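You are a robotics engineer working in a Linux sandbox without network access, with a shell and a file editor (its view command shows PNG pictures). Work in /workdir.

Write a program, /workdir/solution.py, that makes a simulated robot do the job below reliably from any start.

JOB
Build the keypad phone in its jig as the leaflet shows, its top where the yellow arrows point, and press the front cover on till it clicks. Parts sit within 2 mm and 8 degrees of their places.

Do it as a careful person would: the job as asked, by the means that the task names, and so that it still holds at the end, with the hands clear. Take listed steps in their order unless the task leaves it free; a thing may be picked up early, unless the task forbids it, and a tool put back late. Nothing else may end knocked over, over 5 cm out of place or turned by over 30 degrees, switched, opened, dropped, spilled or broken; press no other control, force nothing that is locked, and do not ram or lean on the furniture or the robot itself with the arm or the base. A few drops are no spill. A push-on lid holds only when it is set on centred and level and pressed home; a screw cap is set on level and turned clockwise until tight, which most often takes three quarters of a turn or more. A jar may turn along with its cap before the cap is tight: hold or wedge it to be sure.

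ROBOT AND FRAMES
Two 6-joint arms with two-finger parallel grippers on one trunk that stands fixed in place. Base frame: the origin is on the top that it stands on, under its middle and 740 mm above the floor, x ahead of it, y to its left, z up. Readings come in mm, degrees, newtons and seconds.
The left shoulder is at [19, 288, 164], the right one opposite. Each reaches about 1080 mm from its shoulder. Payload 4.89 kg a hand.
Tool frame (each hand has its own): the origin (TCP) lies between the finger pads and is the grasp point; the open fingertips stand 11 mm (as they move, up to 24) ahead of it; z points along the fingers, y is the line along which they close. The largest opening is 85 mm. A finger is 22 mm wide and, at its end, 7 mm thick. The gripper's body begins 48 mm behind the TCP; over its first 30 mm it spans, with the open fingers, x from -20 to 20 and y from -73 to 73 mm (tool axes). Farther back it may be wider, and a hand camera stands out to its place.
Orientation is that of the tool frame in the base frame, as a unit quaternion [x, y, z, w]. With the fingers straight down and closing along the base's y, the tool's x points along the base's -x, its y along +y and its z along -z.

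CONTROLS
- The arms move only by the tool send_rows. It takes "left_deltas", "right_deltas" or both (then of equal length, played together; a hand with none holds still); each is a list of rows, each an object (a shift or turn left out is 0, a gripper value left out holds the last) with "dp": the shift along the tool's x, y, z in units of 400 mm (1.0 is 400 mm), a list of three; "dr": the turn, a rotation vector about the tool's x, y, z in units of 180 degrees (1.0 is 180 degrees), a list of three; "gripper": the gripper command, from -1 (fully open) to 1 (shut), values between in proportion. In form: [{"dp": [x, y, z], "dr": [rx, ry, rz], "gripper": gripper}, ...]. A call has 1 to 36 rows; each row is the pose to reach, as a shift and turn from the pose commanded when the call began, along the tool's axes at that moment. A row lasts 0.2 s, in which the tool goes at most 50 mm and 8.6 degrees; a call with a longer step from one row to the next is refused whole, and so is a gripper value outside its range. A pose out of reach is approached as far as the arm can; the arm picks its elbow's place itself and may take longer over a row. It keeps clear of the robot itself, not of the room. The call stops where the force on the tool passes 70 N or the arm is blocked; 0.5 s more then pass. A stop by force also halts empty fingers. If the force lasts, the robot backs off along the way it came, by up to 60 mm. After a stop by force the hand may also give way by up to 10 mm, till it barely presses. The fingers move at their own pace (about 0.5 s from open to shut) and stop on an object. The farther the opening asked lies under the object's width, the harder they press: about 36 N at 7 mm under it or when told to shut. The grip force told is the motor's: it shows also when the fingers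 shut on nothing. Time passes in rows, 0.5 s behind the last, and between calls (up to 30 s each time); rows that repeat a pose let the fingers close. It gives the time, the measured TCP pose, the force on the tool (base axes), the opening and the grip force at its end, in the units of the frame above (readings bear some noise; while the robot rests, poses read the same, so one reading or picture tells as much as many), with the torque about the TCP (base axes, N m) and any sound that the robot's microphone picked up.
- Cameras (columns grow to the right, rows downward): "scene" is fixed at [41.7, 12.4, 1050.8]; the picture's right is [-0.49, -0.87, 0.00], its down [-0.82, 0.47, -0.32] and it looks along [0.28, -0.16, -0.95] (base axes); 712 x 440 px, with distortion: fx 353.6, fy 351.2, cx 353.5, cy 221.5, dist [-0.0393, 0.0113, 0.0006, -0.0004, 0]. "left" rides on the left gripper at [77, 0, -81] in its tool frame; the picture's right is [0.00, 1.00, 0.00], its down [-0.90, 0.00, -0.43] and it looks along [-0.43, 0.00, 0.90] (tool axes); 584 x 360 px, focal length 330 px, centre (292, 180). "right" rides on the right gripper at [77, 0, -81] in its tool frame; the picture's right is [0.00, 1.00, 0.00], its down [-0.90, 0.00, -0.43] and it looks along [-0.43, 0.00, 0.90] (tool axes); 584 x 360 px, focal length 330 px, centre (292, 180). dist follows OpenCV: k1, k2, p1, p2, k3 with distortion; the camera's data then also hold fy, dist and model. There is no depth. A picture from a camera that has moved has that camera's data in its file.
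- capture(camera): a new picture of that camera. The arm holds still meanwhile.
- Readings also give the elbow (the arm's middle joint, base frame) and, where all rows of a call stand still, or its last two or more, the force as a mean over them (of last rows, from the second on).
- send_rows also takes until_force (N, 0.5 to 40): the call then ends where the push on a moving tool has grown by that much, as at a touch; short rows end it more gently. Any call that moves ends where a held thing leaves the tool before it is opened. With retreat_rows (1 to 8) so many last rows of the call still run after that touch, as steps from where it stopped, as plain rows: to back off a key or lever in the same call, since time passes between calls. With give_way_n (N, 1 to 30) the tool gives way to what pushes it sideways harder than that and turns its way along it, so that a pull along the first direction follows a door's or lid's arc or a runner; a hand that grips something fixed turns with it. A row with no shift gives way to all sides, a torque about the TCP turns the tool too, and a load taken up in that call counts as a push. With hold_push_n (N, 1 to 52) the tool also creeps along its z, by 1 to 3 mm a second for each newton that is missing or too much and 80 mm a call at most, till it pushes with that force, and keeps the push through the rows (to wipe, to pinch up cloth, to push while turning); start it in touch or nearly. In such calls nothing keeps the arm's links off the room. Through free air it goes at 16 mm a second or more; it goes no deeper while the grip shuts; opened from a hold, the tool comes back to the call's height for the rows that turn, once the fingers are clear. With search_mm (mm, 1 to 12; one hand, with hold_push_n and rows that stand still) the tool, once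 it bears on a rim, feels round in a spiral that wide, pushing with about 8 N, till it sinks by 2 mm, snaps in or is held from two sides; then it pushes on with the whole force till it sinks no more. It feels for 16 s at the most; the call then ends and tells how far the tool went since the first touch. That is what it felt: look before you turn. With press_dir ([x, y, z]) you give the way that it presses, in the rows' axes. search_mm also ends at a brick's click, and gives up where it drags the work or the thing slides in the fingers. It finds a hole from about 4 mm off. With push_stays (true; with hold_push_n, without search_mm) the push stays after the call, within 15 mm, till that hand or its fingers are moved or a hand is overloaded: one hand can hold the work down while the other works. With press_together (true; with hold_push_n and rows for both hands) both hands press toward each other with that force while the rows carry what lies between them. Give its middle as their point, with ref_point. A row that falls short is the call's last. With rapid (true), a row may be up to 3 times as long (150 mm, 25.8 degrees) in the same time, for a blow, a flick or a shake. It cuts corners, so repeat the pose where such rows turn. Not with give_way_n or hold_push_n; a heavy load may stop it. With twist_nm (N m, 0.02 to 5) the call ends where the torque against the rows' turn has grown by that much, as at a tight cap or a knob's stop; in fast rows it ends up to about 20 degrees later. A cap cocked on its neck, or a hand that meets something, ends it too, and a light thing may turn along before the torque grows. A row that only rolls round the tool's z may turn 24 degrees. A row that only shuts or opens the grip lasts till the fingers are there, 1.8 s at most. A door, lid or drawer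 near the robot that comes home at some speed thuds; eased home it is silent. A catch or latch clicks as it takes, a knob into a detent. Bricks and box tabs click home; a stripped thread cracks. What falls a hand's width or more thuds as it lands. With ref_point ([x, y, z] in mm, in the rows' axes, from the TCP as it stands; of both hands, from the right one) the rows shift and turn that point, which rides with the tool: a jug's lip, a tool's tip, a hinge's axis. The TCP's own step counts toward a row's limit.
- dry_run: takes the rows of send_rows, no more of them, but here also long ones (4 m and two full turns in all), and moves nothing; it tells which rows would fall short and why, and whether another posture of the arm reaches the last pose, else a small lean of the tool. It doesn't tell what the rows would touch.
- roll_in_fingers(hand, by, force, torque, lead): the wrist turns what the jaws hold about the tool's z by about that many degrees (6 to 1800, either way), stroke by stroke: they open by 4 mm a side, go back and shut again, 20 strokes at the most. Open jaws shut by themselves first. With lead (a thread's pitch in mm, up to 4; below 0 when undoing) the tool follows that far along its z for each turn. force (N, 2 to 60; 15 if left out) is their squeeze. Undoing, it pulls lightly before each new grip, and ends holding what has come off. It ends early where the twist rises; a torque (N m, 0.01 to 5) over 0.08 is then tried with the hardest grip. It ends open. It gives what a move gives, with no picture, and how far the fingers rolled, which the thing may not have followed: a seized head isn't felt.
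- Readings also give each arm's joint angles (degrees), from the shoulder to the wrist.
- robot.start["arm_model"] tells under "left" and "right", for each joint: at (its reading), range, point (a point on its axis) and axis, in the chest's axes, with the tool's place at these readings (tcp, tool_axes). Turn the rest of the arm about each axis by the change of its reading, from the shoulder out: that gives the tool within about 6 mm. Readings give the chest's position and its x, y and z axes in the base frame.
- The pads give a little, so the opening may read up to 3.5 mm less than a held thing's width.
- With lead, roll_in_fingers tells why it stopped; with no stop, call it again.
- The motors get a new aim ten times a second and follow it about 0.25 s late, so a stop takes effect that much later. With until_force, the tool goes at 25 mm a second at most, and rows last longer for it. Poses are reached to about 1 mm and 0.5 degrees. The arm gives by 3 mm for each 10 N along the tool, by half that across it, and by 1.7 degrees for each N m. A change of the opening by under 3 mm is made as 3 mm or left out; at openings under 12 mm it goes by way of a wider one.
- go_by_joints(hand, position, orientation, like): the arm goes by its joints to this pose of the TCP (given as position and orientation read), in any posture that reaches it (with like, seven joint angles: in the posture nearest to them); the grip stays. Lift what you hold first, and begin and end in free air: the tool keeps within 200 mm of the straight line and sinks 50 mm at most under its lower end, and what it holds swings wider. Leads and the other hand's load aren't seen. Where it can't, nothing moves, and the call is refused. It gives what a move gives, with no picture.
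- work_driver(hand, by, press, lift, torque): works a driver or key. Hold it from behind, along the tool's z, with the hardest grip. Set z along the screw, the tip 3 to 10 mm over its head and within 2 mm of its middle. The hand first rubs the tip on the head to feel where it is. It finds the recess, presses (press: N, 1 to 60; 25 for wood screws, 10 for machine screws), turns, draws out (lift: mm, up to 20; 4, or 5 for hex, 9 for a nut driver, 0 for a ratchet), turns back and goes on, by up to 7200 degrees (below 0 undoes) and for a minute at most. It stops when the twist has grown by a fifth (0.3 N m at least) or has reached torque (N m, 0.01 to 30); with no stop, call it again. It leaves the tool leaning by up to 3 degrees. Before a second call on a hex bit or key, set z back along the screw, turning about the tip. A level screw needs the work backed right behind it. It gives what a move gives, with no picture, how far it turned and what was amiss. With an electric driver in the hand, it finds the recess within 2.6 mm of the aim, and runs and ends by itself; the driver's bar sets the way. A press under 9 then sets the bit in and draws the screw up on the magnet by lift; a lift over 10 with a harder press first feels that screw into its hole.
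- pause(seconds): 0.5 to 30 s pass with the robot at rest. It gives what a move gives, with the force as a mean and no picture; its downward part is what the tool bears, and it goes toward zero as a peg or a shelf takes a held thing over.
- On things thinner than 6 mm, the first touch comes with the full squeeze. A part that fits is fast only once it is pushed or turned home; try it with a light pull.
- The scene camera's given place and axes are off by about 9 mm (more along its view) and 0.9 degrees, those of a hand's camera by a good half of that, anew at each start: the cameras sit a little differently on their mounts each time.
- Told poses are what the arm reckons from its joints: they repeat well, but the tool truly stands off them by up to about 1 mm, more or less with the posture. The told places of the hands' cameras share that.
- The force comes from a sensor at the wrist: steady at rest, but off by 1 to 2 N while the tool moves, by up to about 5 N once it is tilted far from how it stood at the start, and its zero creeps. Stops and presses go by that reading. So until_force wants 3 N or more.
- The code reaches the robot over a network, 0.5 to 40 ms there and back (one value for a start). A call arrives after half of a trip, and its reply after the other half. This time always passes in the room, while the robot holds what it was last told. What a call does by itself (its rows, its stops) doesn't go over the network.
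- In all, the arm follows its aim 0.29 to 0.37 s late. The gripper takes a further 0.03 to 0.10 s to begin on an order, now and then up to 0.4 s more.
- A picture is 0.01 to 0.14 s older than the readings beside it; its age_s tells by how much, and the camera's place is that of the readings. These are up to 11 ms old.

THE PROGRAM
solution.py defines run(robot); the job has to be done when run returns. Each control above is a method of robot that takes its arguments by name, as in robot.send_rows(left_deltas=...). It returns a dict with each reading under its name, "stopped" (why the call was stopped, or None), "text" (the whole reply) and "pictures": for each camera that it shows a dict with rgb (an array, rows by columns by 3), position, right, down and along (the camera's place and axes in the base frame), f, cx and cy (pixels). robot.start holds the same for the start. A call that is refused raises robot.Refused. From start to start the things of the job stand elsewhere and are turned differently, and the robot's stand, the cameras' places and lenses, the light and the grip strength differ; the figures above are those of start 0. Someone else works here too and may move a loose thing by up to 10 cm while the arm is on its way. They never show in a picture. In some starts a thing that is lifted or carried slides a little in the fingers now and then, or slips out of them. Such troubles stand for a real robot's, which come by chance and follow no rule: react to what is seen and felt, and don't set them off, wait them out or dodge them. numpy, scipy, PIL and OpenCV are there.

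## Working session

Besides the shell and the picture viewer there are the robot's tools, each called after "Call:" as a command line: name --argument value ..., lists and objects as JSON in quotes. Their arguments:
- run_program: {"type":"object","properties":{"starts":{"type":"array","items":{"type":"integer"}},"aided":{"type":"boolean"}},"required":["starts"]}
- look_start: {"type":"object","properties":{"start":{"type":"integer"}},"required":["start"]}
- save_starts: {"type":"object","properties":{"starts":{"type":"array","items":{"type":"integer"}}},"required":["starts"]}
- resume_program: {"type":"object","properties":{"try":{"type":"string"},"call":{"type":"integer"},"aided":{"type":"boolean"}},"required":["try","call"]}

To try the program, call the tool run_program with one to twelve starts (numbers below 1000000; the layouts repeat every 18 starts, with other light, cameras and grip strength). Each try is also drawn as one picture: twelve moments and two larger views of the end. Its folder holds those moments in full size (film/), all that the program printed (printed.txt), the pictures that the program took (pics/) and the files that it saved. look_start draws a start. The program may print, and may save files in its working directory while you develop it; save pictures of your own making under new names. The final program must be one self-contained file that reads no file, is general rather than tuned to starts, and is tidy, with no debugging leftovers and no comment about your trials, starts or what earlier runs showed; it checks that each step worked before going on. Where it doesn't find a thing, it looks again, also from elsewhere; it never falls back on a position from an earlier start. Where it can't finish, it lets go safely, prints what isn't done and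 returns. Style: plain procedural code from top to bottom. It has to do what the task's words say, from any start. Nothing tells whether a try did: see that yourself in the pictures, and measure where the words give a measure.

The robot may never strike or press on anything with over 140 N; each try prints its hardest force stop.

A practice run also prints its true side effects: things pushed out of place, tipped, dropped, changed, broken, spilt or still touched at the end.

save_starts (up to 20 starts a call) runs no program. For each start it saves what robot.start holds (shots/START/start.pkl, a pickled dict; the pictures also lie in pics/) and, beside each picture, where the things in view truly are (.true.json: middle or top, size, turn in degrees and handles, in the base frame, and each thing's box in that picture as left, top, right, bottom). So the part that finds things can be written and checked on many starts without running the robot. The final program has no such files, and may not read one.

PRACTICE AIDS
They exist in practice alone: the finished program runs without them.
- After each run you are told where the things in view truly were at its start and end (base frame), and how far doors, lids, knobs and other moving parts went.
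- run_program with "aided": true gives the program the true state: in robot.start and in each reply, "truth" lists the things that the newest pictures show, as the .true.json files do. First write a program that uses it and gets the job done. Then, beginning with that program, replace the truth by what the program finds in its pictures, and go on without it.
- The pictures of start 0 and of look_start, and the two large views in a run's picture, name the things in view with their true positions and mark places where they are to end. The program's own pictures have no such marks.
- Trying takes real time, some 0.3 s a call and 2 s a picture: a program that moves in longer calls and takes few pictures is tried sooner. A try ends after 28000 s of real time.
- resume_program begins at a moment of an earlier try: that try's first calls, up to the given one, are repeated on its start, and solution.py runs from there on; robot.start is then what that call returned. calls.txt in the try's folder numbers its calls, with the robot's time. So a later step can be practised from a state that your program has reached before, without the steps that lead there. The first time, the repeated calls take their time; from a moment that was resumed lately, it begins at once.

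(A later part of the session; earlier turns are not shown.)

```bash
cd /workdir && cat src/f_find.py src/h_job.py
```

```text
# ---------------------------------------------------------------- finding parts

surveys = {"left": [], "right": []}
overviews = {"left": [], "right": []}  # Each hand's first and latest.
placed = {"jig": np.eye(4)}
PEDESTAL = 13.0


def seat_of(hand, name):
    return jig_poses[hand] @ placed[PARTS[name]["rests_on"]] @ PARTS[name]["seat"]


def turned_like(name, pose, yaw):
    """Of the poses that look the same as this one, the one nearest to the yaw."""
    return pose @ frame(yaw=yaw + wrap(yaw_of(pose) - yaw, PARTS[name]["alike"]) - yaw_of(pose))


def is_over_phone(hand, pose):
    return (np.abs(step_between(jig_poses[hand], pose)[:2]) < (68, 31)).all()


def uncovered_parts():
    """The small parts that are fitted and still in sight."""
    support = "main board" if "main board" in placed else "rear shell"
    return [name for name in ORDER if name in placed and PARTS[name]["rests_on"] == support and not is_large(name)]


def is_taken(hand, name, pose):
    """Whether a part can't lie at this pose: on the leaflet, under the table, in the jig's block or in a fitted part."""
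    x, y, z = transform(np.linalg.inv(jig_poses[hand]), pose[:3, 3])
    in_block = is_over_phone(hand, pose) and z < BLOCK_TOP - 1.5
    in_part = any(np.linalg.norm(placed[other][:3, 3] - (x, y, z)) < 4 for other in uncovered_parts() if other != name)
    return x > 120 or not -3 < z < 45 or in_block or in_part


def best_fit(views, name, starts):
    """The pose that suits the views best, as (quality, pose). It is level unless a tilted one is clearly better."""
    model = MODELS[name]

    def fit(start, freedom, handicap):
        pose = refine(views, model, start, freedom, (6, 4, 2.5, 1.5))
        return np.mean([quality(view, model, pose) for view in views]) - handicap, pose

    levels = [frame(*start[:3, 3], yaw_of(start)) for start in starts]
    fits = [fit(start, LEVEL, 0) for start in levels]
    if is_large(name) or max(score for score, _ in fits) < 0.6:
        tilt = 4 if is_large(name) else 12
        leans = (0, 0), (tilt, 0), (-tilt, 0), (0, tilt), (0, -tilt)
        fits += [fit(nudge(start, [0, 0, 0, *lean, 0]), FREE, 0.06) for start in starts for lean in leans]
    return max(fits, key=lambda hit: hit[0])


def best_sighting(view, name, guess):
    """The part's likeliest (quality, pose) near the guess. A large part may lean on something, so it is also
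    sought on slopes that rise from the table, either way round."""
    model, searches, best = MODELS[name], [(frame(*guess[:3, 3]), None)], (0, guess)
    if is_large(name):
        pose = refine([view], model, guess, FREE, (7, 5, 3, 1.5))
        best = quality(view, model, pose), pose
        for heading, slope, turn in product((90, 270, 0, 180, 45, 135, 225, 315), (12, 24), (0, 180)):
            ground = nudge(frame(*guess[:2, 3], 4 + slope, yaw_of(guess) + heading), [0, 0, 0, slope, 0, 0])
            searches.append((ground, turn - heading + np.arange(-30, 31, 3)))
    for ground, yaws in searches:
        if best[0] < 0.7:
            over_ground = {**view, "pose": np.linalg.inv(ground) @ view["pose"]}
            for score, pose in sightings(over_ground, model, 0, np.zeros(3), 25, yaws):
                best = max(best, (score, ground @ pose), key=lambda hit: hit[0])
    return best


def examine(robot, hand, name, guess):
    """The part's pose from two close views around the guess, or None if it isn't there."""
    model, part = MODELS[name], PARTS[name]
    views, poses, misses = [], [], 0
    stands = [(turn, back, aside) for turn in (0, 180, 90, 270) for back in (0, 50) for aside in (35, -35)]
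    while stands and len(views) < 2 and misses < 2:
        turn, back, aside = stands.pop(0)
        middle = frame(*guess[:2, 3], max(guess[2, 3] + part["height"] + 45, 68), yaw_of(guess) + part["grip_yaw"] + turn)
        stand = middle @ frame(-back, aside)
        if views and np.linalg.norm((stand @ mounts[hand] - camera_of(views[0]))[:2, 3]) < 45:
            continue
        view = look_from(robot, hand, stand)
        if view is None:
            continue
        score, pose = best_sighting(view, name, guess)
        if score > 0.25:
            views.append(view)
            poses.append(pose)
        else:
            misses += 1
            stands.sort(key=lambda other: other[0] == turn)
    if len(views) < 2:
        return None

    # The two sight lines to the part meet at its true height.
    centre = np.average(model["points"], axis=0, weights=model["weights"])
    eyes = [camera_of(view)[:3, 3] for view in views]
    rays = [transform(pose, centre) - eye for pose, eye in zip(poses, eyes)]
    depths = np.linalg.lstsq(np.c_[rays[0], -rays[1]], eyes[1] - eyes[0], rcond=None)[0]
    yaws = [yaw_of(turned_like(name, pose, yaw_of(guess))) for pose in poses]
    yaws = yaws[:1] if abs(wrap(yaws[1] - yaws[0])) < 5 else yaws
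    starts = [frame(*eyes[0] + depths[0] * rays[0], yaw) @ frame(*-centre) for yaw in yaws]
    score, pose = best_fit(views, name, starts + [pose for pose in poses if tilt_of(pose) > 6])
    if score < model["sure"] or is_taken(hand, name, pose):
        return None
    return turned_like(name, pose, yaw_of(guess))


def guesses(name, views, feet):
    """Places in the views where the part may lie at one of these heights, as (hand, pose), the best first."""
    hits = []
    for view, foot in product(views, feet):
        for score, pose in sightings(view, MODELS[name], foot):
            if pose[0, 3] < jig_poses[view["hand"]][0, 3] + 120 and score > 0.3:
                hits.append((score, view["hand"], frame(*pose[:3, 3], yaw_of(pose))))
                if score > 0.8:
                    yield hits[-1][1:]
    for hit in sorted(hits, key=lambda hit: -hit[0]):
        yield hit[1:]


def follow_up(robot, name, views, feet):
    """Examines the likeliest places in the views. Returns the part's name and pose as the working hand sees it, or None."""
    tried = []
    for hand, guess in guesses(name, views, feet):
        if len(tried) < 3 and all(np.linalg.norm(guess[:2, 3] - place) > 15 for place in tried):
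            tried.append(guess[:2, 3])
            use_hand(robot, hand)
            pose = examine(robot, hand, name, turned_like(name, guess, working["kit_yaw"]))
            if pose is not None:
                return name, pose
    return None


def look_around(robot, name, place):
    """Searches near a place, at any height."""
    hand = working["hand"]
    stands = [frame(*place[:2], 95, yaw) @ frame(0, aside) for yaw, aside in ((0, 30), (0, -30), (-SIDE[hand] * 90, 0))]
    views = [look_from(robot, hand, stand) for stand in stands]
    return follow_up(robot, name, [view for view in views if view], (3, PEDESTAL, 25))


def examine_toppled(robot, hand, name, middle):
    """The part as it lies any way up near this middle, from close views all round: (quality, posture, pose)."""
    views = []
    for back, yaw in product((0, 40), (-90, 0, 90, 180, -45, 45, 135, -135)):
        view = len(views) < 4 and look_from(robot, hand, frame(*middle[:2], max(middle[2] + 50, 68), yaw) @ frame(20 - back, 30))
        views += [view] if view else []
    if len(views) < 2:
        return 0.0, None, None
    score, pose = max((fit_block(views, name, middle + (0, 0, z)) for z in (0, -14, 14)), key=lambda fit: fit[0])
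    axes = pose[:3, :3].T
    up = 2 if abs(axes[2, 2]) > 0.7 else np.abs(axes[:, 2]).argmax()
    across = max(np.delete(range(3), up), key=lambda axis: extents(name)[axis])
    z = axes[up] * np.sign(axes[up, 2])
    if is_round(name) and up != 2:
        axes[across] = np.cross([0, 0, 1], axes[2]) / np.linalg.norm(axes[2, :2])
        z = np.cross(axes[2], axes[across])
    pose[:3, :3] = np.c_[np.cross(axes[across], z), axes[across], z]
    return score, POSTURES[name][up], pose @ frame(z=-extents(name)[up] / 2)


def changed_places(robot, hand, name, last_pose):
    """Up to four places, the likeliest first, where the part may have come to lie since the hand's latest overview;
    without a last pose, since its first one."""
    xs, ys, zs = np.arange(-220, 110, 1.5), np.arange(-130, 400, 1.5) * -SIDE[hand], np.arange(3, 38, 3.0)
    grid = np.stack(np.meshgrid(xs, ys, zs, indexing="ij"), axis=-1) + jig_poses[hand][:3, 3]
    votes, voters = np.zeros(grid.shape[:3]), np.full(grid.shape[:3], 0.5)
    for before, after in zip(overviews[hand][0 if last_pose is None else -1], overview(robot, hand)):
        if before and after:
            pixels = project(after, grid).reshape(len(xs), -1, 2)
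            change = cv2.GaussianBlur(change_between(before, after, name), (0, 0), 0.4 * extents(name)[:2].min())
            votes += sample(change, pixels).reshape(votes.shape)
            voters += sample(after["free"], pixels, cv2.INTER_NEAREST).reshape(votes.shape)
    if last_pose is None:
        votes *= (np.abs(grid - jig_poses[hand][:3, 3]) > (85, 45, 99)).any(-1)
    else:
        votes /= 1 + (np.linalg.norm(grid - last_pose[:3, 3], axis=-1) / 170) ** 2
    votes, places = votes / voters, []
    while len(places) < 4 and votes.max() > 0.04:
        places.append(grid.reshape(-1, 3)[votes.argmax()])
        votes[np.linalg.norm((grid - places[-1])[..., :2], axis=-1) < 8 + 0.6 * extents(name).max()] = 0
    return places


def look_where_changed(robot, name, last_pose, least):
    """Searches the places that have changed, for the part upright or else toppled with at least this quality."""
    hand = working["hand"]
    places = changed_places(robot, hand, name, last_pose)
    for place in places:
        pose = examine(robot, hand, name, frame(*place - (0, 0, PARTS[name]["height"] / 2), working["kit_yaw"]))
        if pose is not None:
            return name, pose
    fits = [examine_toppled(robot, hand, name, place) for place in places if name in POSTURES]
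    ranked = [(score - 0.03 * rank, (posture, pose)) for rank, (score, posture, pose) in enumerate(fits) if score > least]
    return max(ranked, key=lambda fit: fit[0], default=(0, None))[1]


def find(robot, name, last_pose=None):
    """The part's shape (its name or a posture) and pose as the working hand sees it. It is sought near its last pose,
    in the old surveys, in new ones, where things have changed and around the jig; then all over again, content
    with a less clear sight of it."""
    hands, foot = sorted(SIDE, key=lambda hand: hand != working["hand"]), 5 if name == "front cover" else PEDESTAL
    for least, since_start in ((0.55, False), (0.47, False), (0.55, True), (0.4, False)):
        found = last_pose is not None and look_around(robot, name, last_pose[:3, 3])
        if last_pose is None:
            found = follow_up(robot, name, surveys[hands[0]] + surveys[hands[1]], [foot])
        for hand in hands:
            if not found:
                use_hand(robot, hand)
                surveys[hand] = survey(robot, hand, -SIDE[hand])
                found = follow_up(robot, name, surveys[hand], (3, PEDESTAL))
            if not found and overviews[hand] and (since_start or last_pose is not None and hand == hands[0]):
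                found = look_where_changed(robot, name, None if since_start else last_pose, least)
        for ahead in (0, -110, 70):
            found = found or look_around(robot, name, jig_poses[working["hand"]][:3, 3] + (ahead, 0, 0))
        if found:
            return found
        MODELS[name]["sure"] *= 0.9
        use_hand(robot, hands[0])
    raise Trouble(f"the {name} was not found")


# ---------------------------------------------------------------- the job

spares = {}  # Where each part first lay, and each hand's first part: these places are free afterward.


def look_at_support(robot, hand, name):
    """Measures anew where the part lies that this one goes onto; it has some play in its own seat."""
    support = PARTS[name]["rests_on"]
    if support == "jig" or name == "front cover":
        return
    view = look_from(robot, hand, at_height(seat_of(hand, name), 80) @ frame(yaw=PARTS[name]["grip_yaw"]))
    if view:
        middle, play = frame(z=placed[support][2, 3]), 0.7 if support == "rear shell" else 1.4
        pose = refine([view], MODELS[support], jig_poses[hand] @ middle, [1, 1, 0, 0, 0, 1], (3, 2, 1.5))
        placed[support] = nudge(middle, step_between(jig_poses[hand] @ middle, pose).clip(-play, play))


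def note_placed(hand, name, pose):
    part, size = PARTS[name], MODELS[name]["size"]
    pose = frame(*pose[:2, 3], seat_of(hand, name)[2, 3], yaw_of(pose))
    placed[name] = np.linalg.inv(jig_poses[hand]) @ pose
    if part["rests_on"] in MODELS:
        MODELS[part["rests_on"]]["solids"].append(transform(part["seat"], [[*-size / 2 - 1, -1], [*size / 2 + 1, part["height"]]]))


def lies_near(hand, name, pose, distance, angle):
    error = step_between(seat_of(hand, name), turned_like(name, pose, yaw_of(seat_of(hand, name))))
    return np.linalg.norm(error[:2]) < distance and abs(error[5]) < angle


def put_in_seat(robot, hand, name, pose):
    """Picks the part up and brings it to its seat. It goes to a free place instead if the grip doesn't suit the seat,
    if it slides, or if the parts under it want a look. Returns where it should be now, and whether that is its seat."""
    grip, held = take(robot, hand, name, pose)
    if held is None:
        return pose, False
    first_view, seat = take_view(robot, hand), seat_of(hand, name)
    ready = not (is_over_phone(hand, pose) and uncovered_parts()) if is_large(name) else tilt_of(pose) < 6
    x, y, deeper = (held @ gripping(name, grip))[:3, 3]
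    if ready and is_direct(name, grip) and holds(hand, width_of(name, grip) + 0.5) and np.hypot(x, y) < 3 and deeper < 0.9:
        if carry(robot, hand, name, held, seat) and not has_slid(name, held, first_view, take_view(robot, hand)):
            lower(robot, hand, shifted(seat @ np.linalg.inv(held), z=-0.2), 5)
            if holds(hand, width_of(name, grip)):
                let_go(robot, hand)
                return seat, True
    spare = spares[name] if is_large(name) else spares.get(hand, spares["rear shell"])
    return put_aside(robot, hand, name, held, spare), False


def turn_over(robot, posture, pose):
    """Takes one step toward setting a toppled part upright: to the shell's free pedestal, or there by quarter
    turns. Returns where it should lie now."""
    hand, bench = working["hand"], spares["rear shell"]
    bench_hand = "right" if bench[1, 3] > jig_poses[hand][1, 3] else "left"
    if np.linalg.norm((pose - bench)[:2, 3]) > 12 or tilt_of(pose) > 20:
        _, held = take(robot, hand, posture, pose)
        pose = pose if held is None else put_aside(robot, hand, posture, held, bench)
    elif hand == bench_hand:
        pose = turned_like(posture, frame(*pose[:3, 3], yaw_of(pose)), -SIDE[hand] * 70)
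        higher, size = feel_top(robot, hand, posture, pose, (0, 0)), extents(posture)
        if higher is not None:
            pose = shifted(pose, z=higher)
            quarters = 2 if is_round(posture) else 1
            tip_over(robot, hand, pose, size, (*bench[:2, 3], pose[2, 3]), quarters)
            pose = at_height(bench, pose[2, 3])
    if np.linalg.norm((pose - bench)[:2, 3]) <= 12:
        use_hand(robot, bench_hand)
    return pose


def is_still_seated(robot, hand, name):
    pose = examine(robot, hand, name, seat_of(hand, name))
    return pose is not None and lies_near(hand, name, pose, 2.2, 10) and (pose - seat_of(hand, name))[2, 3] < 1.5


def mend(robot):
    """Sets back any fitted parts that the work beside or on top of them has pushed out of their seats."""
    hand = working["hand"]
    for _ in range(6):
        name = next((name for name in uncovered_parts() if not is_still_seated(robot, hand, name)), None)
        if name is None:
            return
        del placed[name]
        fit_part(robot, name, seat_of(hand, name))
        use_hand(robot, hand)


def look_again(robot, name, shape, guess):
    """The part's shape and pose, sought first where it should be; toppled, too, if that is how it last lay."""
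    hand = working["hand"]
    pose = examine(robot, hand, name, guess)
    if pose is not None:
        return name, pose
    if shape != name:
        score, shape, pose = examine_toppled(robot, hand, name, transform(guess, [0, 0, PARTS[shape]["height"] / 2]))
        if score > 0.55:
            return shape, pose
    return find(robot, name, guess)


def fit_part(robot, name, last_pose=None):
    """Finds the part and sets it into its seat; whatever goes wrong on the way, it goes on from a new look.
    Returns whether it has stirred among the fitted parts."""
    look_at_support(robot, working["hand"], name)
    hand = working["hand"]
    shape, pose = find(robot, name, last_pose)
    if last_pose is None:
        spares[name] = pose
        spares.setdefault(working["hand"], pose)
        if PARTS[shape]["alike"] == 360:
            working["kit_yaw"] = yaw_of(pose)
    strokes, stirred, working["missed"] = 0, False, []
    allowed = 0.5  # How much higher than reckoned it may feel; this grows as trying again changes nothing.
    for attempt in range(40):
        if hand != working["hand"] or not attempt:
            overviews[working["hand"]][1:] = [overview(robot, working["hand"])]
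        if hand != working["hand"] or strokes:
            hand = working["hand"]
            look_at_support(robot, hand, name)
        if is_over_phone(hand, pose):
            stirred = True
        elif stirred and is_large(name):
            stirred = False
            mend(robot)
        if shape != name:
            guess, sunk = turn_over(robot, shape, pose), False
        elif lies_near(hand, name, pose, 5, 20) and strokes < 2:
            guess, sunk = seat_of(hand, name), press_home(robot, hand, name, pose, allowed)
            strokes, allowed = strokes + 1, allowed + 0.05
        else:
            guess, in_seat = put_in_seat(robot, hand, name, pose)
            sunk = in_seat and press_home(robot, hand, name, guess, allowed)
            strokes = 0
        shape, pose = look_again(robot, name, shape, guess)
        if sunk and shape == name and hand == working["hand"] and lies_near(hand, name, pose, 1.9, 9):
            note_placed(hand, name, pose)
            return stirred
    raise Trouble(f"the {name} could not be seated")


def has_clicked():
    heard = " ".join(sounds)
    return max(heard.rfind("snap"), heard.rfind("click")) > heard.rfind("pop")


def press_cover(robot):
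    """Presses on the cover's two long sides, beside the keys, ever harder till it clicks and stays down."""
    hand, name = working["hand"], "front cover"
    sounds.clear()
    for force in (14, 20, 27, 35, 45, None):
        higher = feel_top(robot, hand, name, seat_of(hand, name), (0, 0))
        home = has_clicked() and higher is not None and higher < 0.8
        if force and higher is not None and not home:
            move(robot, hand, hand_pose(hand), hold=12, hold_push_n=force)
        rise(robot, hand, hand_pose(hand)[2, 3] + 8, pace=1)
        if home and has_clicked():
            return
    raise Trouble("the front cover did not click home")


def run(robot):
    readings.update(robot.start)
    try:
        for hand in SIDE:
            use_hand(robot, hand)
            calibrate(robot, hand)
            surveys[hand] = survey(robot, hand, -SIDE[hand])
        for name in ORDER:
            if fit_part(robot, name) and not is_large(name):
                mend(robot)
        press_cover(robot)
        print("The phone is built and its cover has clicked home.")
    except (Trouble, robot.Refused) as trouble:
        print(f"Not finished: {trouble}. Still to be fitted: {[name for name in ORDER if name not in placed]}")
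    hand = working["hand"]
    if hand:
        if holds(hand):
            set_down(robot, hand)
        rise(robot, hand, 150)
```

```bash
cd /workdir && cat src/b_models.py src/c_see.py
```

```text
# ---------------------------------------------------------------- what the things look like

def rect(x, y, length, width, z, colour, corner=0.5):
    """A patch of one colour on a thing; the colour None makes it a window."""
    outline = np.array([[1, 1], [-1, 1], [-1, -1], [1, -1]]) * [length / 2, width / 2] + [x, y]
    return outline, z, colour, corner


def disc(x, y, diameter, z, colour):
    angles = np.radians(np.arange(0, 360, 22.5))
    return np.c_[np.cos(angles), np.sin(angles)] * diameter * 0.51 + [x, y], z, colour, 0.0


def arrow(y, z, colour):
    half = np.array([[19.6, 9.3], [19.6, 3.2], [-45.3, 3.2]])
    return np.vstack([[[48.3, 0]], half, half[::-1] * [1, -1]]) + [0, y], z, colour, 1.2


def log_colour(rgb):
    return np.log(np.asarray(rgb, np.float32) + 15)


def make_model(patches, outlined=True, glossy=False, solids=(), sure=0.45):
    """Paints the patches over each other and samples their edges and their colours.

    An edge's normal points away from its inner colour. Its contrast is zero where it
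    borders on whatever lies behind the thing. On a glossy thing only hues count.
    Solids are boxes, given by two corners, that may hide edges. A sighting counts
    from the quality sure on.
    """
    low, high = patches[0][0].min(0), patches[0][0].max(0)
    origin, scale = low - 3, 10
    colours = list(dict.fromkeys([None] + [patch[2] for patch in patches]))
    painting = np.zeros(((high - low + 6) * scale).astype(int)[::-1], np.uint8)
    heights = np.zeros(painting.shape, np.float32)
    for outline, z, colour, _ in patches:
        corners = [np.round((outline - origin) * scale).astype(np.int32)]
        cv2.fillPoly(painting, corners, colours.index(colour))
        cv2.fillPoly(heights, corners, z)

    edges = []
    for outline, z, colour, corner in patches if outlined else patches[1:]:
        for a, b in zip(outline, np.roll(outline, -1, 0)):
            along = (b - a) / np.linalg.norm(b - a)
            length = np.linalg.norm(b - a) - 2 * corner
            count = max(1, round(1.3 * np.sqrt(length)))
            for t in corner + (np.arange(count) + 0.5) / count * length:
                point, normal = a + t * along, np.array([along[1], -along[0]])
                cells = np.round((point + np.outer([-0.4, 0.4], normal) - origin) * scale).astype(int)
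                inner, outer = painting[cells[:, 1], cells[:, 0]].tolist()
                if colours[inner] != colour:
                    continue
                if not inner:
                    inner, outer, normal = outer, inner, -normal
                contrast = log_colour(colours[outer or inner]) - log_colour(colours[inner])
                contrast -= glossy * contrast.mean()
                if colour and not outer:
                    point = point - BEVEL * normal
                if not outer or np.linalg.norm(contrast) > 0.2:
                    edges.append([*point, z, *normal, 0, *contrast, inner * 16 + outer if outer else 0])
    edges = np.array(edges)
    kinds, counts = np.unique(edges[:, 9], return_inverse=True, return_counts=True)[1:]

    spots = []
    for index, colour in enumerate(colours):
        depth = cv2.distanceTransform(((painting == index) & (heights > 0)).astype(np.uint8), cv2.DIST_L2, 5)
        if depth.any():
            rows, columns = np.nonzero(depth >= min(0.7 * depth.max(), (1.2 if colour else 4) * scale))
            chosen = np.linspace(0, len(rows) - 1, 24 if index < 2 else 9).astype(int)
            rows, columns = rows[chosen], columns[chosen]
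            places = np.c_[np.c_[columns, rows] / scale + origin, heights[rows, columns]]
            spots.append({"colour": log_colour(colour or colours[1]), "window": not colour, "places": places})

    face = cv2.erode((painting > 0).astype(np.uint8), np.ones((19, 19), np.uint8))
    pitch = 4 if face.shape[1] < 300 else 8
    rows, columns = np.array(np.nonzero(face[::pitch, ::pitch])) * pitch
    return {"points": edges[:, :3], "normals": edges[:, 3:6], "contrast": edges[:, 6:9].astype(np.float32),
            "kinds": kinds, "weights": 1 / (counts[kinds] * len(counts)), "spots": spots,
            "face": np.c_[np.c_[columns, rows] / scale + origin, heights[rows, columns]],
            "outline": patches[0][0], "size": high - low, "level": float(np.median(edges[:, 2])),
            "glossy": glossy, "solids": list(solids), "sure": sure}


BLACK, WHITE, GOLD, TEAL = (32, 33, 35), (224, 228, 234), (228, 192, 105), (56, 142, 152)
GREEN, ORANGE, PALE, GREY = (55, 133, 76), (205, 104, 34), (190, 192, 197), (120, 122, 126)
YELLOW, BRASS = (215, 170, 25), (165, 138, 75)
BLOCK_TOP, BEVEL = 22.0, 0.2

JIG = make_model([rect(0, 0, 180, 113, 8.0, (80, 80, 83)), arrow(44, 8.2, YELLOW), arrow(-44, 8.2, YELLOW)]
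                 + [disc(x, y, 7.3, 8.4, PALE) for x in (-82, 82) for y in (-49, 49)],
                 outlined=False, solids=[np.array([[-68, -31, 0], [68, 31, BLOCK_TOP + 2]])])
MODELS = {
    "rear shell": make_model([
        rect(0, 0, 126, 54, 3.5, TEAL, 9), rect(-14, 0, 30, 20.5, 1.6, PALE), disc(28, 10, 11.2, 1.6, BLACK),
        rect(30, -13, 5.6, 5.6, 1.6, BLACK), rect(53, 8, 5.6, 7.4, 1.6, PALE), rect(51, -9, 8.2, 4.6, 1.6, GREEN),
        rect(-54, 10, 5.6, 6.8, 1.6, PALE), rect(-52, -12, 4.4, 9.3, 1.6, ORANGE)]),
    "battery": make_model([
        rect(0, 0, 50, 34, 5, PALE, 2), rect(22.85, 0, 4.3, 34, 5, BLACK),
        rect(22.8, -6.7, 2.7, 2.2, 5, GOLD), rect(22.8, -10.7, 2.7, 2.2, 5, GOLD)]),
    "loudspeaker": make_model([disc(0, 0, 18, 5, BLACK), disc(0, 0, 10.3, 5, GREY), disc(0, 0, 4.75, 5, BLACK)]),
    "camera": make_model([rect(0, 0, 10, 10, 5, BLACK, 1), disc(0, 0, 7.8, 5, (181, 156, 99)), disc(0, 0, 5.25, 5, (49, 54, 74))]),
    "torch": make_model([
        rect(0, 0, 9, 12, 5, WHITE, 1), rect(-2.3, 2, 2.5, 1.8, 5, GOLD), rect(-2.3, -2, 2.5, 1.8, 5, GOLD),
        rect(3.8, 0, 1.4, 5.6, 5, (219, 198, 83))]),
    "headphone socket": make_model([rect(0, 0, 14, 8, 5, GREEN, 1), rect(-4.2, 2, 2.7, 2, 5, GOLD), rect(-4.2, -2, 2.7, 2, 5, GOLD)]),
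    "charging socket": make_model([
        rect(0, 0, 9, 11, 5, (135, 137, 140), 1), rect(2.8, 2.05, 2.7, 2, 5, BRASS), rect(2.8, -2.05, 2.7, 2, 5, BRASS)], glossy=True),
    "motor": make_model([rect(0, 0, 7, 15, 5, ORANGE, 1), rect(0, 0, 3.8, 6, 5, GREY)]),
    "main board": make_model([rect(0, 0, 120, 49, 1.2, (50, 100, 75), 7)] + [
        disc(x, y, 5, 1.2, (248, 225, 140)) for x in (-10.5, -26.5, -34.5, -42.5, -50.5) for y in (-11.7, 0, 11.7)]),
    "display": make_model([
        rect(0, 0, 46, 38, 3.6, WHITE), rect(3, 0, 37.6, 35.5, 3.6, (35, 42, 65), 1.5),
        rect(-19.6, 0, 4.4, 19.7, 3.6, (200, 120, 60))], outlined=False),
    "earpiece": make_model([rect(0, 0, 7, 14, 3.6, PALE, 2), rect(0, 0, 3.4, 9.7, 3.6, BLACK, 1)], sure=0.59),
    "call key strip": make_model([
        rect(0, 0, 9, 34.4, 6.3, (70, 72, 76)), rect(0, 11.7, 9, 11, 6.3, (50, 160, 75)), rect(0, -11.7, 9, 11, 6.3, (205, 50, 45))]),
    "keypad": make_model(
        [rect(0, 0, 30.6, 34.4, 6.3, (45, 45, 48), 1), rect(-10.9, 11.7, 2.5, 2.5, 6.3, PALE)]
        + [rect(x, y, 4.6, 3.4, 6.3, PALE, 1) for x in (-12, -4, 4, 12) for y in (-11.7, 0, 11.7) if (x, y) != (-12, 11.7)]),
    "front cover": make_model([
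        rect(0, 0, 126, 54, 10.3, TEAL, 9), rect(54, 0, 1.6, 11.7, 10.3, (32, 68, 73)), rect(26.1, 0, 35.6, 33.6, 10.3, None, 1),
        rect(-10.6, 0, 12, 36.8, 10.3, None, 1), rect(-38.5, 0, 34, 37, 10.3, None, 1)]),
}


def part(rests_on, seat, height, grip_yaw, depth, grip_at=(0, 0), feel_at=(0, 0), alike=360, proud=0.0):
    """Where a part goes and how it is held: the jaws close along its y (grip_yaw 0) or its x (90), depth
    below its top; grip_at and feel_at keep the fingers off the shell's pins. It looks the same turned by
    alike, and stands proud by so much till it is pressed home."""
    return {"rests_on": rests_on, "seat": frame(*seat), "height": height, "grip_yaw": grip_yaw,
            "depth": depth, "grip_at": grip_at, "feel_at": feel_at, "alike": alike, "proud": proud}


# In the leaflet's order.
PARTS = {
    "rear shell": part("jig", (0, 0, BLOCK_TOP), 4.8, 0, 5.5),
    "battery": part("rear shell", (-14, 0, 1.6), 5, 90, 3.7),
    "loudspeaker": part("rear shell", (28, 10, 1.6), 5, 0, 3.7, alike=1),
    "camera": part("rear shell", (30, -13, 1.6), 5, 90, 3.7, alike=90),
    "torch": part("rear shell", (53, 8, 1.6), 5, 90, 3.7, (0, -3), (0, -5.5)),
    "headphone socket": part("rear shell", (51, -9, 1.6), 5, 90, 3.7, (0, -2), (0, 6.5)),
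    "charging socket": part("rear shell", (-54, 10, 1.6), 5, 90, 3.7),
    "motor": part("rear shell", (-52, -12, 1.6), 5, 90, 3.7, alike=180),
    "main board": part("rear shell", (0, 0, 7.3), 2.6, 0, 4.6),
    "display": part("main board", (23, 0, 1.2), 3.4, 0, 3.2),
    "earpiece": part("main board", (54, 0, 1.2), 3.3, 0, 3.1, (4.5, 0), alike=180),
    "call key strip": part("main board", (-10.5, 0, 1.2), 6.3, 0, 3.5, (-2, 0)),
    "keypad": part("main board", (-38.5, 0, 1.2), 6.3, 0, 3.5, (-5, 0)),
    "front cover": part("rear shell", (0, 0, 3.5), 10.3, 0, 6.0, proud=1.5),
}
ORDER = list(PARTS)
SHELL_INSIDE = [rect(0, 0, 121, 49, 3.4, None)] + [
    disc(x, side * y, 5, 9.5, None) for x, y in ((-30.5, 22), (53, 19)) for side in (-1, 1)]  # Its ribs' level, and its pins.


def is_large(name):
    return MODELS[name]["size"].max() > 100


def is_round(name):
    return PARTS[name]["alike"] == 1


def extents(name):
    return np.r_[MODELS[name]["size"], PARTS[name]["height"]]


def add_posture(name, up):
    """Adds the toppled part, with this axis of its own upright, as a box whose longer side lies along y."""
    posture, height = f"{name} on its {('front', 'side', 'back')[up]}", extents(name)[up]
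    MODELS[posture] = {"size": np.sort(np.delete(extents(name), up))}
    PARTS[posture] = {**PARTS[name], "height": height, "grip_yaw": 0 if up == 2 else 90, "depth": min(height - 1, 7),
                      "grip_at": (0, 0), "feel_at": (0, 0), "alike": 1 if up == 2 and is_round(name) else 180}
    return posture


POSTURES = {name: [add_posture(name, up) for up in range(3)] for name in ORDER if not is_large(name)}


# ---------------------------------------------------------------- seeing

# A hand's pose is its tool frame turned upright: z back along the fingers, x away from the camera.
UPRIGHT_TOOL = np.diag([-1.0, 1.0, -1.0, 1.0])
TOLD_MOUNT = UPRIGHT_TOOL @ nudge(frame(76.9, 0.1, -81.4, 90), [0, 0, 0, -25.45, 0, 0])
FLAT, LEVEL, FREE = [9, 9, 0, 0, 0, 9], [9, 9, 9, 0, 0, 9], [9, 9, 9, 3, 3, 9]
mounts = {}


def tip_length(opening):
    """How far the fingertips stand ahead of the TCP; they swing on an arc."""
    return np.sqrt(57.0 ** 2 - (opening / 2 - 5.5) ** 2) - 32.6


def make_view(hand, picture, position, opening):
    """A picture with the hand's pose and a mask of the pixels that the fingers leave free.
    The fingers are grey, which gives the white balance."""
    pose = frame(*position)
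    axes = np.array([picture["right"], picture["down"], picture["along"]]).T
    pose[:3, :3] = Rotation.from_matrix(axes @ TOLD_MOUNT[:3, :3].T).as_matrix()
    view = {"hand": hand, "pose": pose, "f": picture["f"], "centre": np.array([picture["cx"], picture["cy"]]) - 0.5}
    fingers = np.zeros(picture["rgb"].shape[:2], np.uint8)
    tip, gap = tip_length(opening), opening / 2
    section = [(gap, -tip), (gap + 7, -tip), (gap + 15, 20 - tip), (gap + 15, 50 - tip), (gap, 50 - tip)]
    for side in (-1, 1):
        pixels = project(view, transform(pose, [(x, side * y, z) for x in (-11, 11) for y, z in section]))
        cv2.fillConvexPoly(fingers, cv2.convexHull(np.round(pixels).astype(np.int32)), 1)
    view["free"] = cv2.erode(1 - fingers, np.ones((5, 5), np.uint8), borderValue=0)
    logs = log_colour(cv2.blur(picture["rgb"], (5, 5)))
    hues = logs - logs.mean(2, keepdims=True)
    cast = np.median(hues[cv2.erode(fingers, np.ones((25, 25), np.uint8), borderValue=0) > 0], axis=0)
    cast = np.median(hues[np.linalg.norm(hues - cast, axis=2) < 0.1], axis=0)
    view["rgb"] = (picture["rgb"].astype(np.float32) + 15) * np.exp(-cast) - 14
    return view


def camera_of(view):
    return view["pose"] @ mounts.get(view["hand"], TOLD_MOUNT)


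def project(view, points):
    camera = camera_of(view)
    local = (points - camera[:3, 3]) @ camera[:3, :3]
    return local[..., :2] / np.maximum(local[..., 2:], 1.0) * view["f"] + view["centre"]


def sample(image, pixels, mode=cv2.INTER_LINEAR):
    return cv2.remap(image, np.asarray(pixels, np.float32), None, mode)


def footprint(view, z):
    """Where the picture's corners lie on the level z."""
    camera = camera_of(view)
    corners = np.array([[1, 1], [1, -1], [-1, -1], [-1, 1]]) * view["centre"] / view["f"]
    rays = np.c_[corners, np.ones(4)] @ camera[:3, :3].T
    return (camera[:3, 3] + rays * (z - camera[2, 3]) / np.minimum(rays[:, 2:], -0.4))[:, :2]


def likeness(logs, spot, gain=-0.1, leeway=0.6):
    """How well log colours match a model's spot: strict about hue, lenient about saturation and brightness."""
    difference = logs - spot["colour"]
    brightness = difference @ np.full(3, 1 / 3, np.float32)
    tint = spot["colour"] - spot["colour"].mean()
    saturation = np.linalg.norm(tint) + 1e-6
    paler = (difference @ (tint / saturation)) ** 2
    hue = np.einsum("...k,...k", difference, difference) - 3 * brightness ** 2 - paler
    match = np.exp(-0.5 * (hue / (0.1 + 0.06 * saturation) ** 2 + paler / (0.1 + 0.4 * saturation) ** 2
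                           + ((brightness - gain) / leeway) ** 2))
    return 1 - match if spot["window"] else match


def search(view, model, foot, centre=None, radius=0.0, yaws=None, count=1):
    """The best level poses of a model in a view, found on a plan of the view at the model's height."""
    z, extent = foot + model["level"], np.linalg.norm(model["size"]) / 2
    cell = float(np.clip(extent / 35, 0.6, 1.5))
    corners = footprint(view, z)
    low, high = corners.min(0), corners.max(0)
    if centre is not None:
        low, high = np.maximum(low, centre[:2] - radius), np.minimum(high, centre[:2] + radius)
    if (high - low).min() < 2 * cell:
        return []
    if yaws is None:
        yaws = np.linspace(0, 360, max(24, round(2.2 * extent / cell)), endpoint=False)
    pad = int(extent / cell) + 2
    nx, ny = ((high - low) / cell).astype(int)
    xs, ys = (low[i] + cell * np.arange(-pad, n + pad) for i, n in enumerate((nx, ny)))
    pixels = project(view, np.dstack([*np.meshgrid(xs, ys), np.full((len(ys), len(xs)), z)]))
    blur = 0.35 * cell * view["f"] / (camera_of(view)[2, 3] - z)
    logs = log_colour(sample(cv2.GaussianBlur(view["rgb"], (0, 0), blur), pixels))
    box = np.ones((3, 3), np.uint8)
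    hidden = cv2.erode(sample(view["free"], pixels, cv2.INTER_NEAREST), box) == 0
    gx, gy = (cv2.Sobel(logs, cv2.CV_32F, d, 1 - d, scale=0.25) for d in (1, 0))
    xx, xy, yy = (np.einsum("ijk,ijk->ij", a, b) for a, b in ((gx, gx), (gx, gy), (gy, gy)))

    answers = {}
    for kind in range(model["kinds"].max() + 1):
        contrast = model["contrast"][model["kinds"] == kind][0]
        size = np.linalg.norm(contrast)
        power = np.maximum(xx + yy, max(0.3 * size, 0.12) ** 2)
        if size:
            ax, ay = (g @ (contrast / size) / np.sqrt(power) for g in (gx, gy))
        for way in range(16):
            c, s = float(np.cos(way * np.pi / 8)), float(np.sin(way * np.pi / 8))
            answer = np.maximum(c * ax + s * ay, 0) if size else (c * c * xx + 2 * c * s * xy + s * s * yy) / power
            answers[kind, way] = cv2.dilate(np.where(hidden, np.float32(0.3), answer * answer), box)
    colours = [np.where(hidden, 0.3, likeness(logs, spot)).astype(np.float32) for spot in model["spots"]]

    best, best_yaw = np.zeros((ny, nx), np.float32), np.zeros((ny, nx), np.float32)
    for yaw in yaws:
        turn = frame(yaw=yaw)
        ways = np.round((np.degrees(np.arctan2(*model["normals"][:, 1::-1].T)) + yaw) / 22.5).astype(int) % 16
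        terms = [(answers[kind, way], 0.5 * weight) for kind, way, weight in zip(model["kinds"], ways, model["weights"])]
        for image, spot in zip(colours, model["spots"]):
            terms += [(image, 0.5 / len(colours) / len(spot["places"]))] * len(spot["places"])
        places = np.vstack([model["points"]] + [spot["places"] for spot in model["spots"]])
        score = np.zeros((ny, nx), np.float32)
        for (image, weight), (i, j) in zip(terms, np.round(transform(turn, places)[:, :2] / cell).astype(int) + pad):
            cv2.scaleAdd(image[j:j + ny, i:i + nx], weight, score, dst=score)
        best_yaw[score > best] = yaw
        best = np.maximum(best, score)

    poses = []
    for _ in range(count):
        j, i = np.unravel_index(best.argmax(), best.shape)
        if best[j, i] > 0.4:
            poses.append(frame(low[0] + i * cell, low[1] + j * cell, foot, best_yaw[j, i]))
        cv2.circle(best, (int(i), int(j)), int(model["size"].min() / cell), 0, -1)
    return poses


def in_sight(view, model, pose, points):
    """Which of the model's points are in the picture and hidden by neither the fingers nor its solids."""
    seen = sample(view["free"], project(view, transform(pose, points))[None], cv2.INTER_NEAREST)[0] > 0
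    eye = transform(np.linalg.inv(pose), camera_of(view)[:3, 3])
    for corners in model["solids"]:
        crossings = (corners[:, None] - points) / (eye - points + 1e-9)
        seen &= np.maximum(crossings.min(0).max(1), 0) >= crossings.max(0).min(1)
    return seen


def find_edges(view, model, pose, reach):
    """Looks for each of the model's edges within reach (pixels) across its expected place."""
    points, normals = transform(pose, model["points"]), model["normals"] @ pose[:3, :3].T
    size = np.linalg.norm(model["contrast"], axis=1)
    to_eye = camera_of(view)[:3, 3] - points
    wall = (normals * to_eye).sum(1) / to_eye[:, 2]
    seen = in_sight(view, model, pose, model["points"]) & ((wall < 0.06) | (size > 0))
    pixels = project(view, points)
    along = project(view, points + 0.2 * np.cross(pose[:3, 2], normals)) - pixels
    along /= np.linalg.norm(along, axis=1, keepdims=True) + 1e-9
    across = along[:, ::-1] * [-1, 1]
    offsets = np.arange(-reach - 1.5, reach + 1.6, 0.5)
    lines = pixels[:, None] + across[:, None] * offsets[:, None]
    profile = sum(sample(view["rgb"], lines + k * along[:, None], cv2.INTER_CUBIC) for k in (-0.7, 0, 0.7)).clip(0) / 3
    if model["glossy"]:
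        profile[size > 0] *= 128 / (profile[size > 0].mean(2, keepdims=True) + 1)
    rise = profile[:, 4:] - profile[:, :-4]
    jump = log_colour(profile[:, 4:]) - log_colour(profile[:, :-4])
    strength = np.linalg.norm(jump, axis=2)
    expected = model["contrast"] / np.maximum(size, 1e-6)[:, None]
    agreement = np.where(size[:, None] > 0, (jump * expected[:, None]).sum(2) / (strength + 1e-6), 1.0)
    slope = np.linalg.norm(rise, axis=2) * (agreement > 0.5)
    offsets = offsets[2:-2]
    left, middle, right = slope[:, :-2], slope[:, 1:-1], slope[:, 2:]
    peaks = (middle >= left) & (middle > right) & (strength[:, 1:-1] > np.maximum(0.15 * size, 0.07)[:, None])
    merit = peaks * np.sqrt(middle) * np.exp(-(offsets[1:-1] / (reach + 0.5)) ** 2)
    rows, best = np.arange(len(points)), merit.argmax(1)
    left, middle, right = left[rows, best], middle[rows, best], right[rows, best]
    offset = offsets[best + 1] + 0.25 * (left - right) / np.minimum(left - 2 * middle + right, -1e-6)
    found = seen & (merit[rows, best] > 0)
    return {"seen": seen, "found": found, "offset": offset, "points": model["points"][found],
            "pixels": (pixels + across * offset[:, None])[found], "across": across[found]}


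def edge_misfit(views, edges, pose):
    return np.concatenate([((project(view, transform(pose, e["points"])) - e["pixels"]) * e["across"]).sum(1)
                           for view, e in zip(views, edges)])


def refine(views, model, pose, freedom=FLAT, reaches=(4, 2.5, 1.5)):
    """Fits the pose to the edges in the views; freedom is the leeway along and about its axes."""
    freedom = np.array(freedom, float)
    for reach in reaches:
        edges = [find_edges(view, model, pose, reach) for view in views]
        solution = least_squares(lambda x: np.r_[edge_misfit(views, edges, nudge(pose, x * freedom)), x],
                                 np.zeros(6), loss="cauchy", f_scale=reach / 3, max_nfev=12, xtol=1e-3, ftol=1e-3)
        pose = nudge(pose, solution.x * freedom)
    return pose


def quality(view, model, pose):
    """From 0 to 1: how well the view bears out the model's edges and colours at this pose."""
    edges = find_edges(view, model, pose, 1.5)
    weights = model["weights"] * edges["seen"]
    hits = edges["found"] * np.exp(-(edges["offset"] / 1.3) ** 4)
    seen = []
    for spot in model["spots"]:
        places = spot["places"][in_sight(view, model, pose, spot["places"])]
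        if len(places):
            seen.append((spot, log_colour(sample(view["rgb"], project(view, transform(pose, places))[None]))))
    gains = [np.median(logs - spot["colour"]) for spot, logs in seen if not spot["window"]]
    if not gains or len(seen) < min(2, len(model["spots"])):
        return 0.0
    gain = np.clip(np.mean(gains), -0.5, 0.3)
    matches = [likeness(logs, spot, gain, 0.4).mean() for spot, logs in seen]
    return float(weights @ hits / max(weights.sum(), 0.4) * np.sqrt(np.mean(matches) * min(matches) ** 0.5))


def sightings(view, model, foot, centre=None, radius=0.0, yaws=None, count=2):
    """The places in a view that look like the model, as (quality, pose), the best first."""
    hits, size = [], model["size"].max()
    freedom, reaches = (FREE, (7, 5, 3, 1.5)) if size > 100 else (LEVEL if size > 30 else FLAT, (4, 2.5, 1.5))
    for pose in search(view, model, foot, centre, radius, yaws, count):
        turns = (0, 180) if yaws is None else (0,)
        poses = [refine([view], model, pose @ frame(yaw=turn), freedom, reaches) for turn in turns]
        hits.append(max(((quality(view, model, pose), pose) for pose in poses), key=lambda hit: hit[0]))
    return sorted(hits, key=lambda hit: -hit[0])


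def colour_match(logs, name):
    """How well each pixel matches any of the part's colours, lit or in shade."""
    return np.max([likeness(logs, spot, -0.2, 0.7) for spot in MODELS[name]["spots"]], axis=0).astype(np.float32)


def block_edges(name):
    """Points on the edges of the part taken as a plain block about its middle, and the normals of the two faces at each."""
    if is_round(name):
        radials = [frame(yaw=angle)[:3, 0] for angle in range(0, 360, 15)]
        rows = [(radial + cap, radial, cap) for radial in radials for cap in np.array([[0, 0, 1], [0, 0, -1]])]
    else:
        rows = [(a * first + b * second + t * np.cross(first, second), a * first, b * second)
                for first, second in combinations(np.eye(3), 2)
                for a, b, t in product((-1, 1), (-1, 1), (-0.7, -0.25, 0.25, 0.7))]
    points, firsts, seconds = np.array(rows).transpose(1, 0, 2)
    return points * (extents(name) / 2 - BEVEL), firsts, seconds


def rate_blocks(view, name, centres, axes, reach):
    """For many poses of the part as a block: how well the view shows its edges, within reach, and its colours."""
    def look(image, places):
        return sample(image, project(view, centres[:, None] + places @ axes.transpose(0, 2, 1)))

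    points, firsts, seconds = block_edges(name)
    to_eye = np.einsum("nji,nj->ni", axes, camera_of(view)[:3, 3] - centres)
    first, second = to_eye @ firsts.T, to_eye @ seconds.T
    across = (firsts * second[..., None] - seconds * first[..., None]) * reach / (np.hypot(first, second)[..., None] + 1e-6)
    jump = ((look(view["logs"], points + across) - look(view["logs"], points - across)) ** 2).sum(2)
    edges = np.where(look(view["free"], points), jump / (jump + 0.15 ** 2), 0.3)
    body = look(view["match"], np.vstack([points[::4] * 0.8, points[1::4] * 0.4])).mean(1)
    return np.average(edges, axis=1, weights=np.maximum(first, second) > 0) * body ** 0.25


def fit_block(views, name, middle):
    """The part as a block that lies any way up near this middle, as (quality, pose about the block's middle).
    Many level poses are tried, and the best of them are varied ever more finely."""
    random, spread = np.random.default_rng(0), 2 + 0.1 * extents(name).max()
    for view in views:
        view["logs"] = log_colour(cv2.GaussianBlur(view["rgb"], (0, 0), 0.7))
        view["match"] = colour_match(view["logs"], name)

    def rate(centres, turns, reach):
        axes = turns.as_matrix()
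        tilt = np.degrees(np.arccos(np.abs(axes[:, 2]).max(1).clip(0, 1)))
        doubt = 0.08 * tilt / (tilt + 10) + (np.linalg.norm(centres - middle, axis=1) / (5 * spread)) ** 4
        return np.mean([rate_blocks(view, name, centres, axes, reach) for view in views], axis=0) / (1 + doubt)

    centres = random.normal(middle, spread, (9600, 3))
    yaws = Rotation.from_rotvec(np.outer(random.uniform(0, 2 * np.pi, 9600), [0, 0, 1]))
    turns = yaws * Rotation.create_group("O")[np.arange(9600) % 24]
    marks = rate(centres, turns, 1.3)
    for count, step, reach in np.repeat([[200, 2, 1.2], [80, 1.2, 0.9], [30, 0.7, 0.6], [12, 0.4, 0.45]], 4, axis=0):
        parents = np.repeat(np.argsort(-marks)[:int(count)], 16)
        changes = random.normal(0, step, (len(parents), 6)) * (np.arange(len(parents)) % 16 / 15)[:, None]
        centres = centres[parents] + changes[:, :3]
        turns = turns[parents] * Rotation.from_rotvec(changes[:, 3:] * 2 / extents(name)[:2].mean())
        marks = rate(centres, turns, reach).reshape(-1, 16)
        marks = (marks * (marks == marks.max(1, keepdims=True))).ravel()
    best = int(marks.argmax())
    return marks[best], nudge(frame(*centres[best]), [0, 0, 0, *turns[best].as_rotvec(degrees=True)])


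def change_between(before, after, name):
    """For each pixel of a view: how surely it has taken on the part's colours since a view from the same pose."""
    corners = np.c_[footprint(after, 10), np.full(4, 10)]
    mapping = cv2.getPerspectiveTransform(*[project(view, corners).astype(np.float32) for view in (before, after)])
    old, new = (log_colour(cv2.GaussianBlur(view["rgb"], (0, 0), 1)) for view in (before, after))
    old = cv2.warpPerspective(old, mapping, new.shape[1::-1], borderMode=cv2.BORDER_REPLICATE)
    old += np.median(new - old, axis=(0, 1))
    box = np.ones((3, 3), np.uint8)
    change = np.linalg.norm(new - new.clip(cv2.erode(old, box), cv2.dilate(old, box)), axis=2)
    return (change / 0.1 - 0.4).clip(0, 1) * (0.2 + 0.8 * colour_match(new, name)) * after["free"]
```

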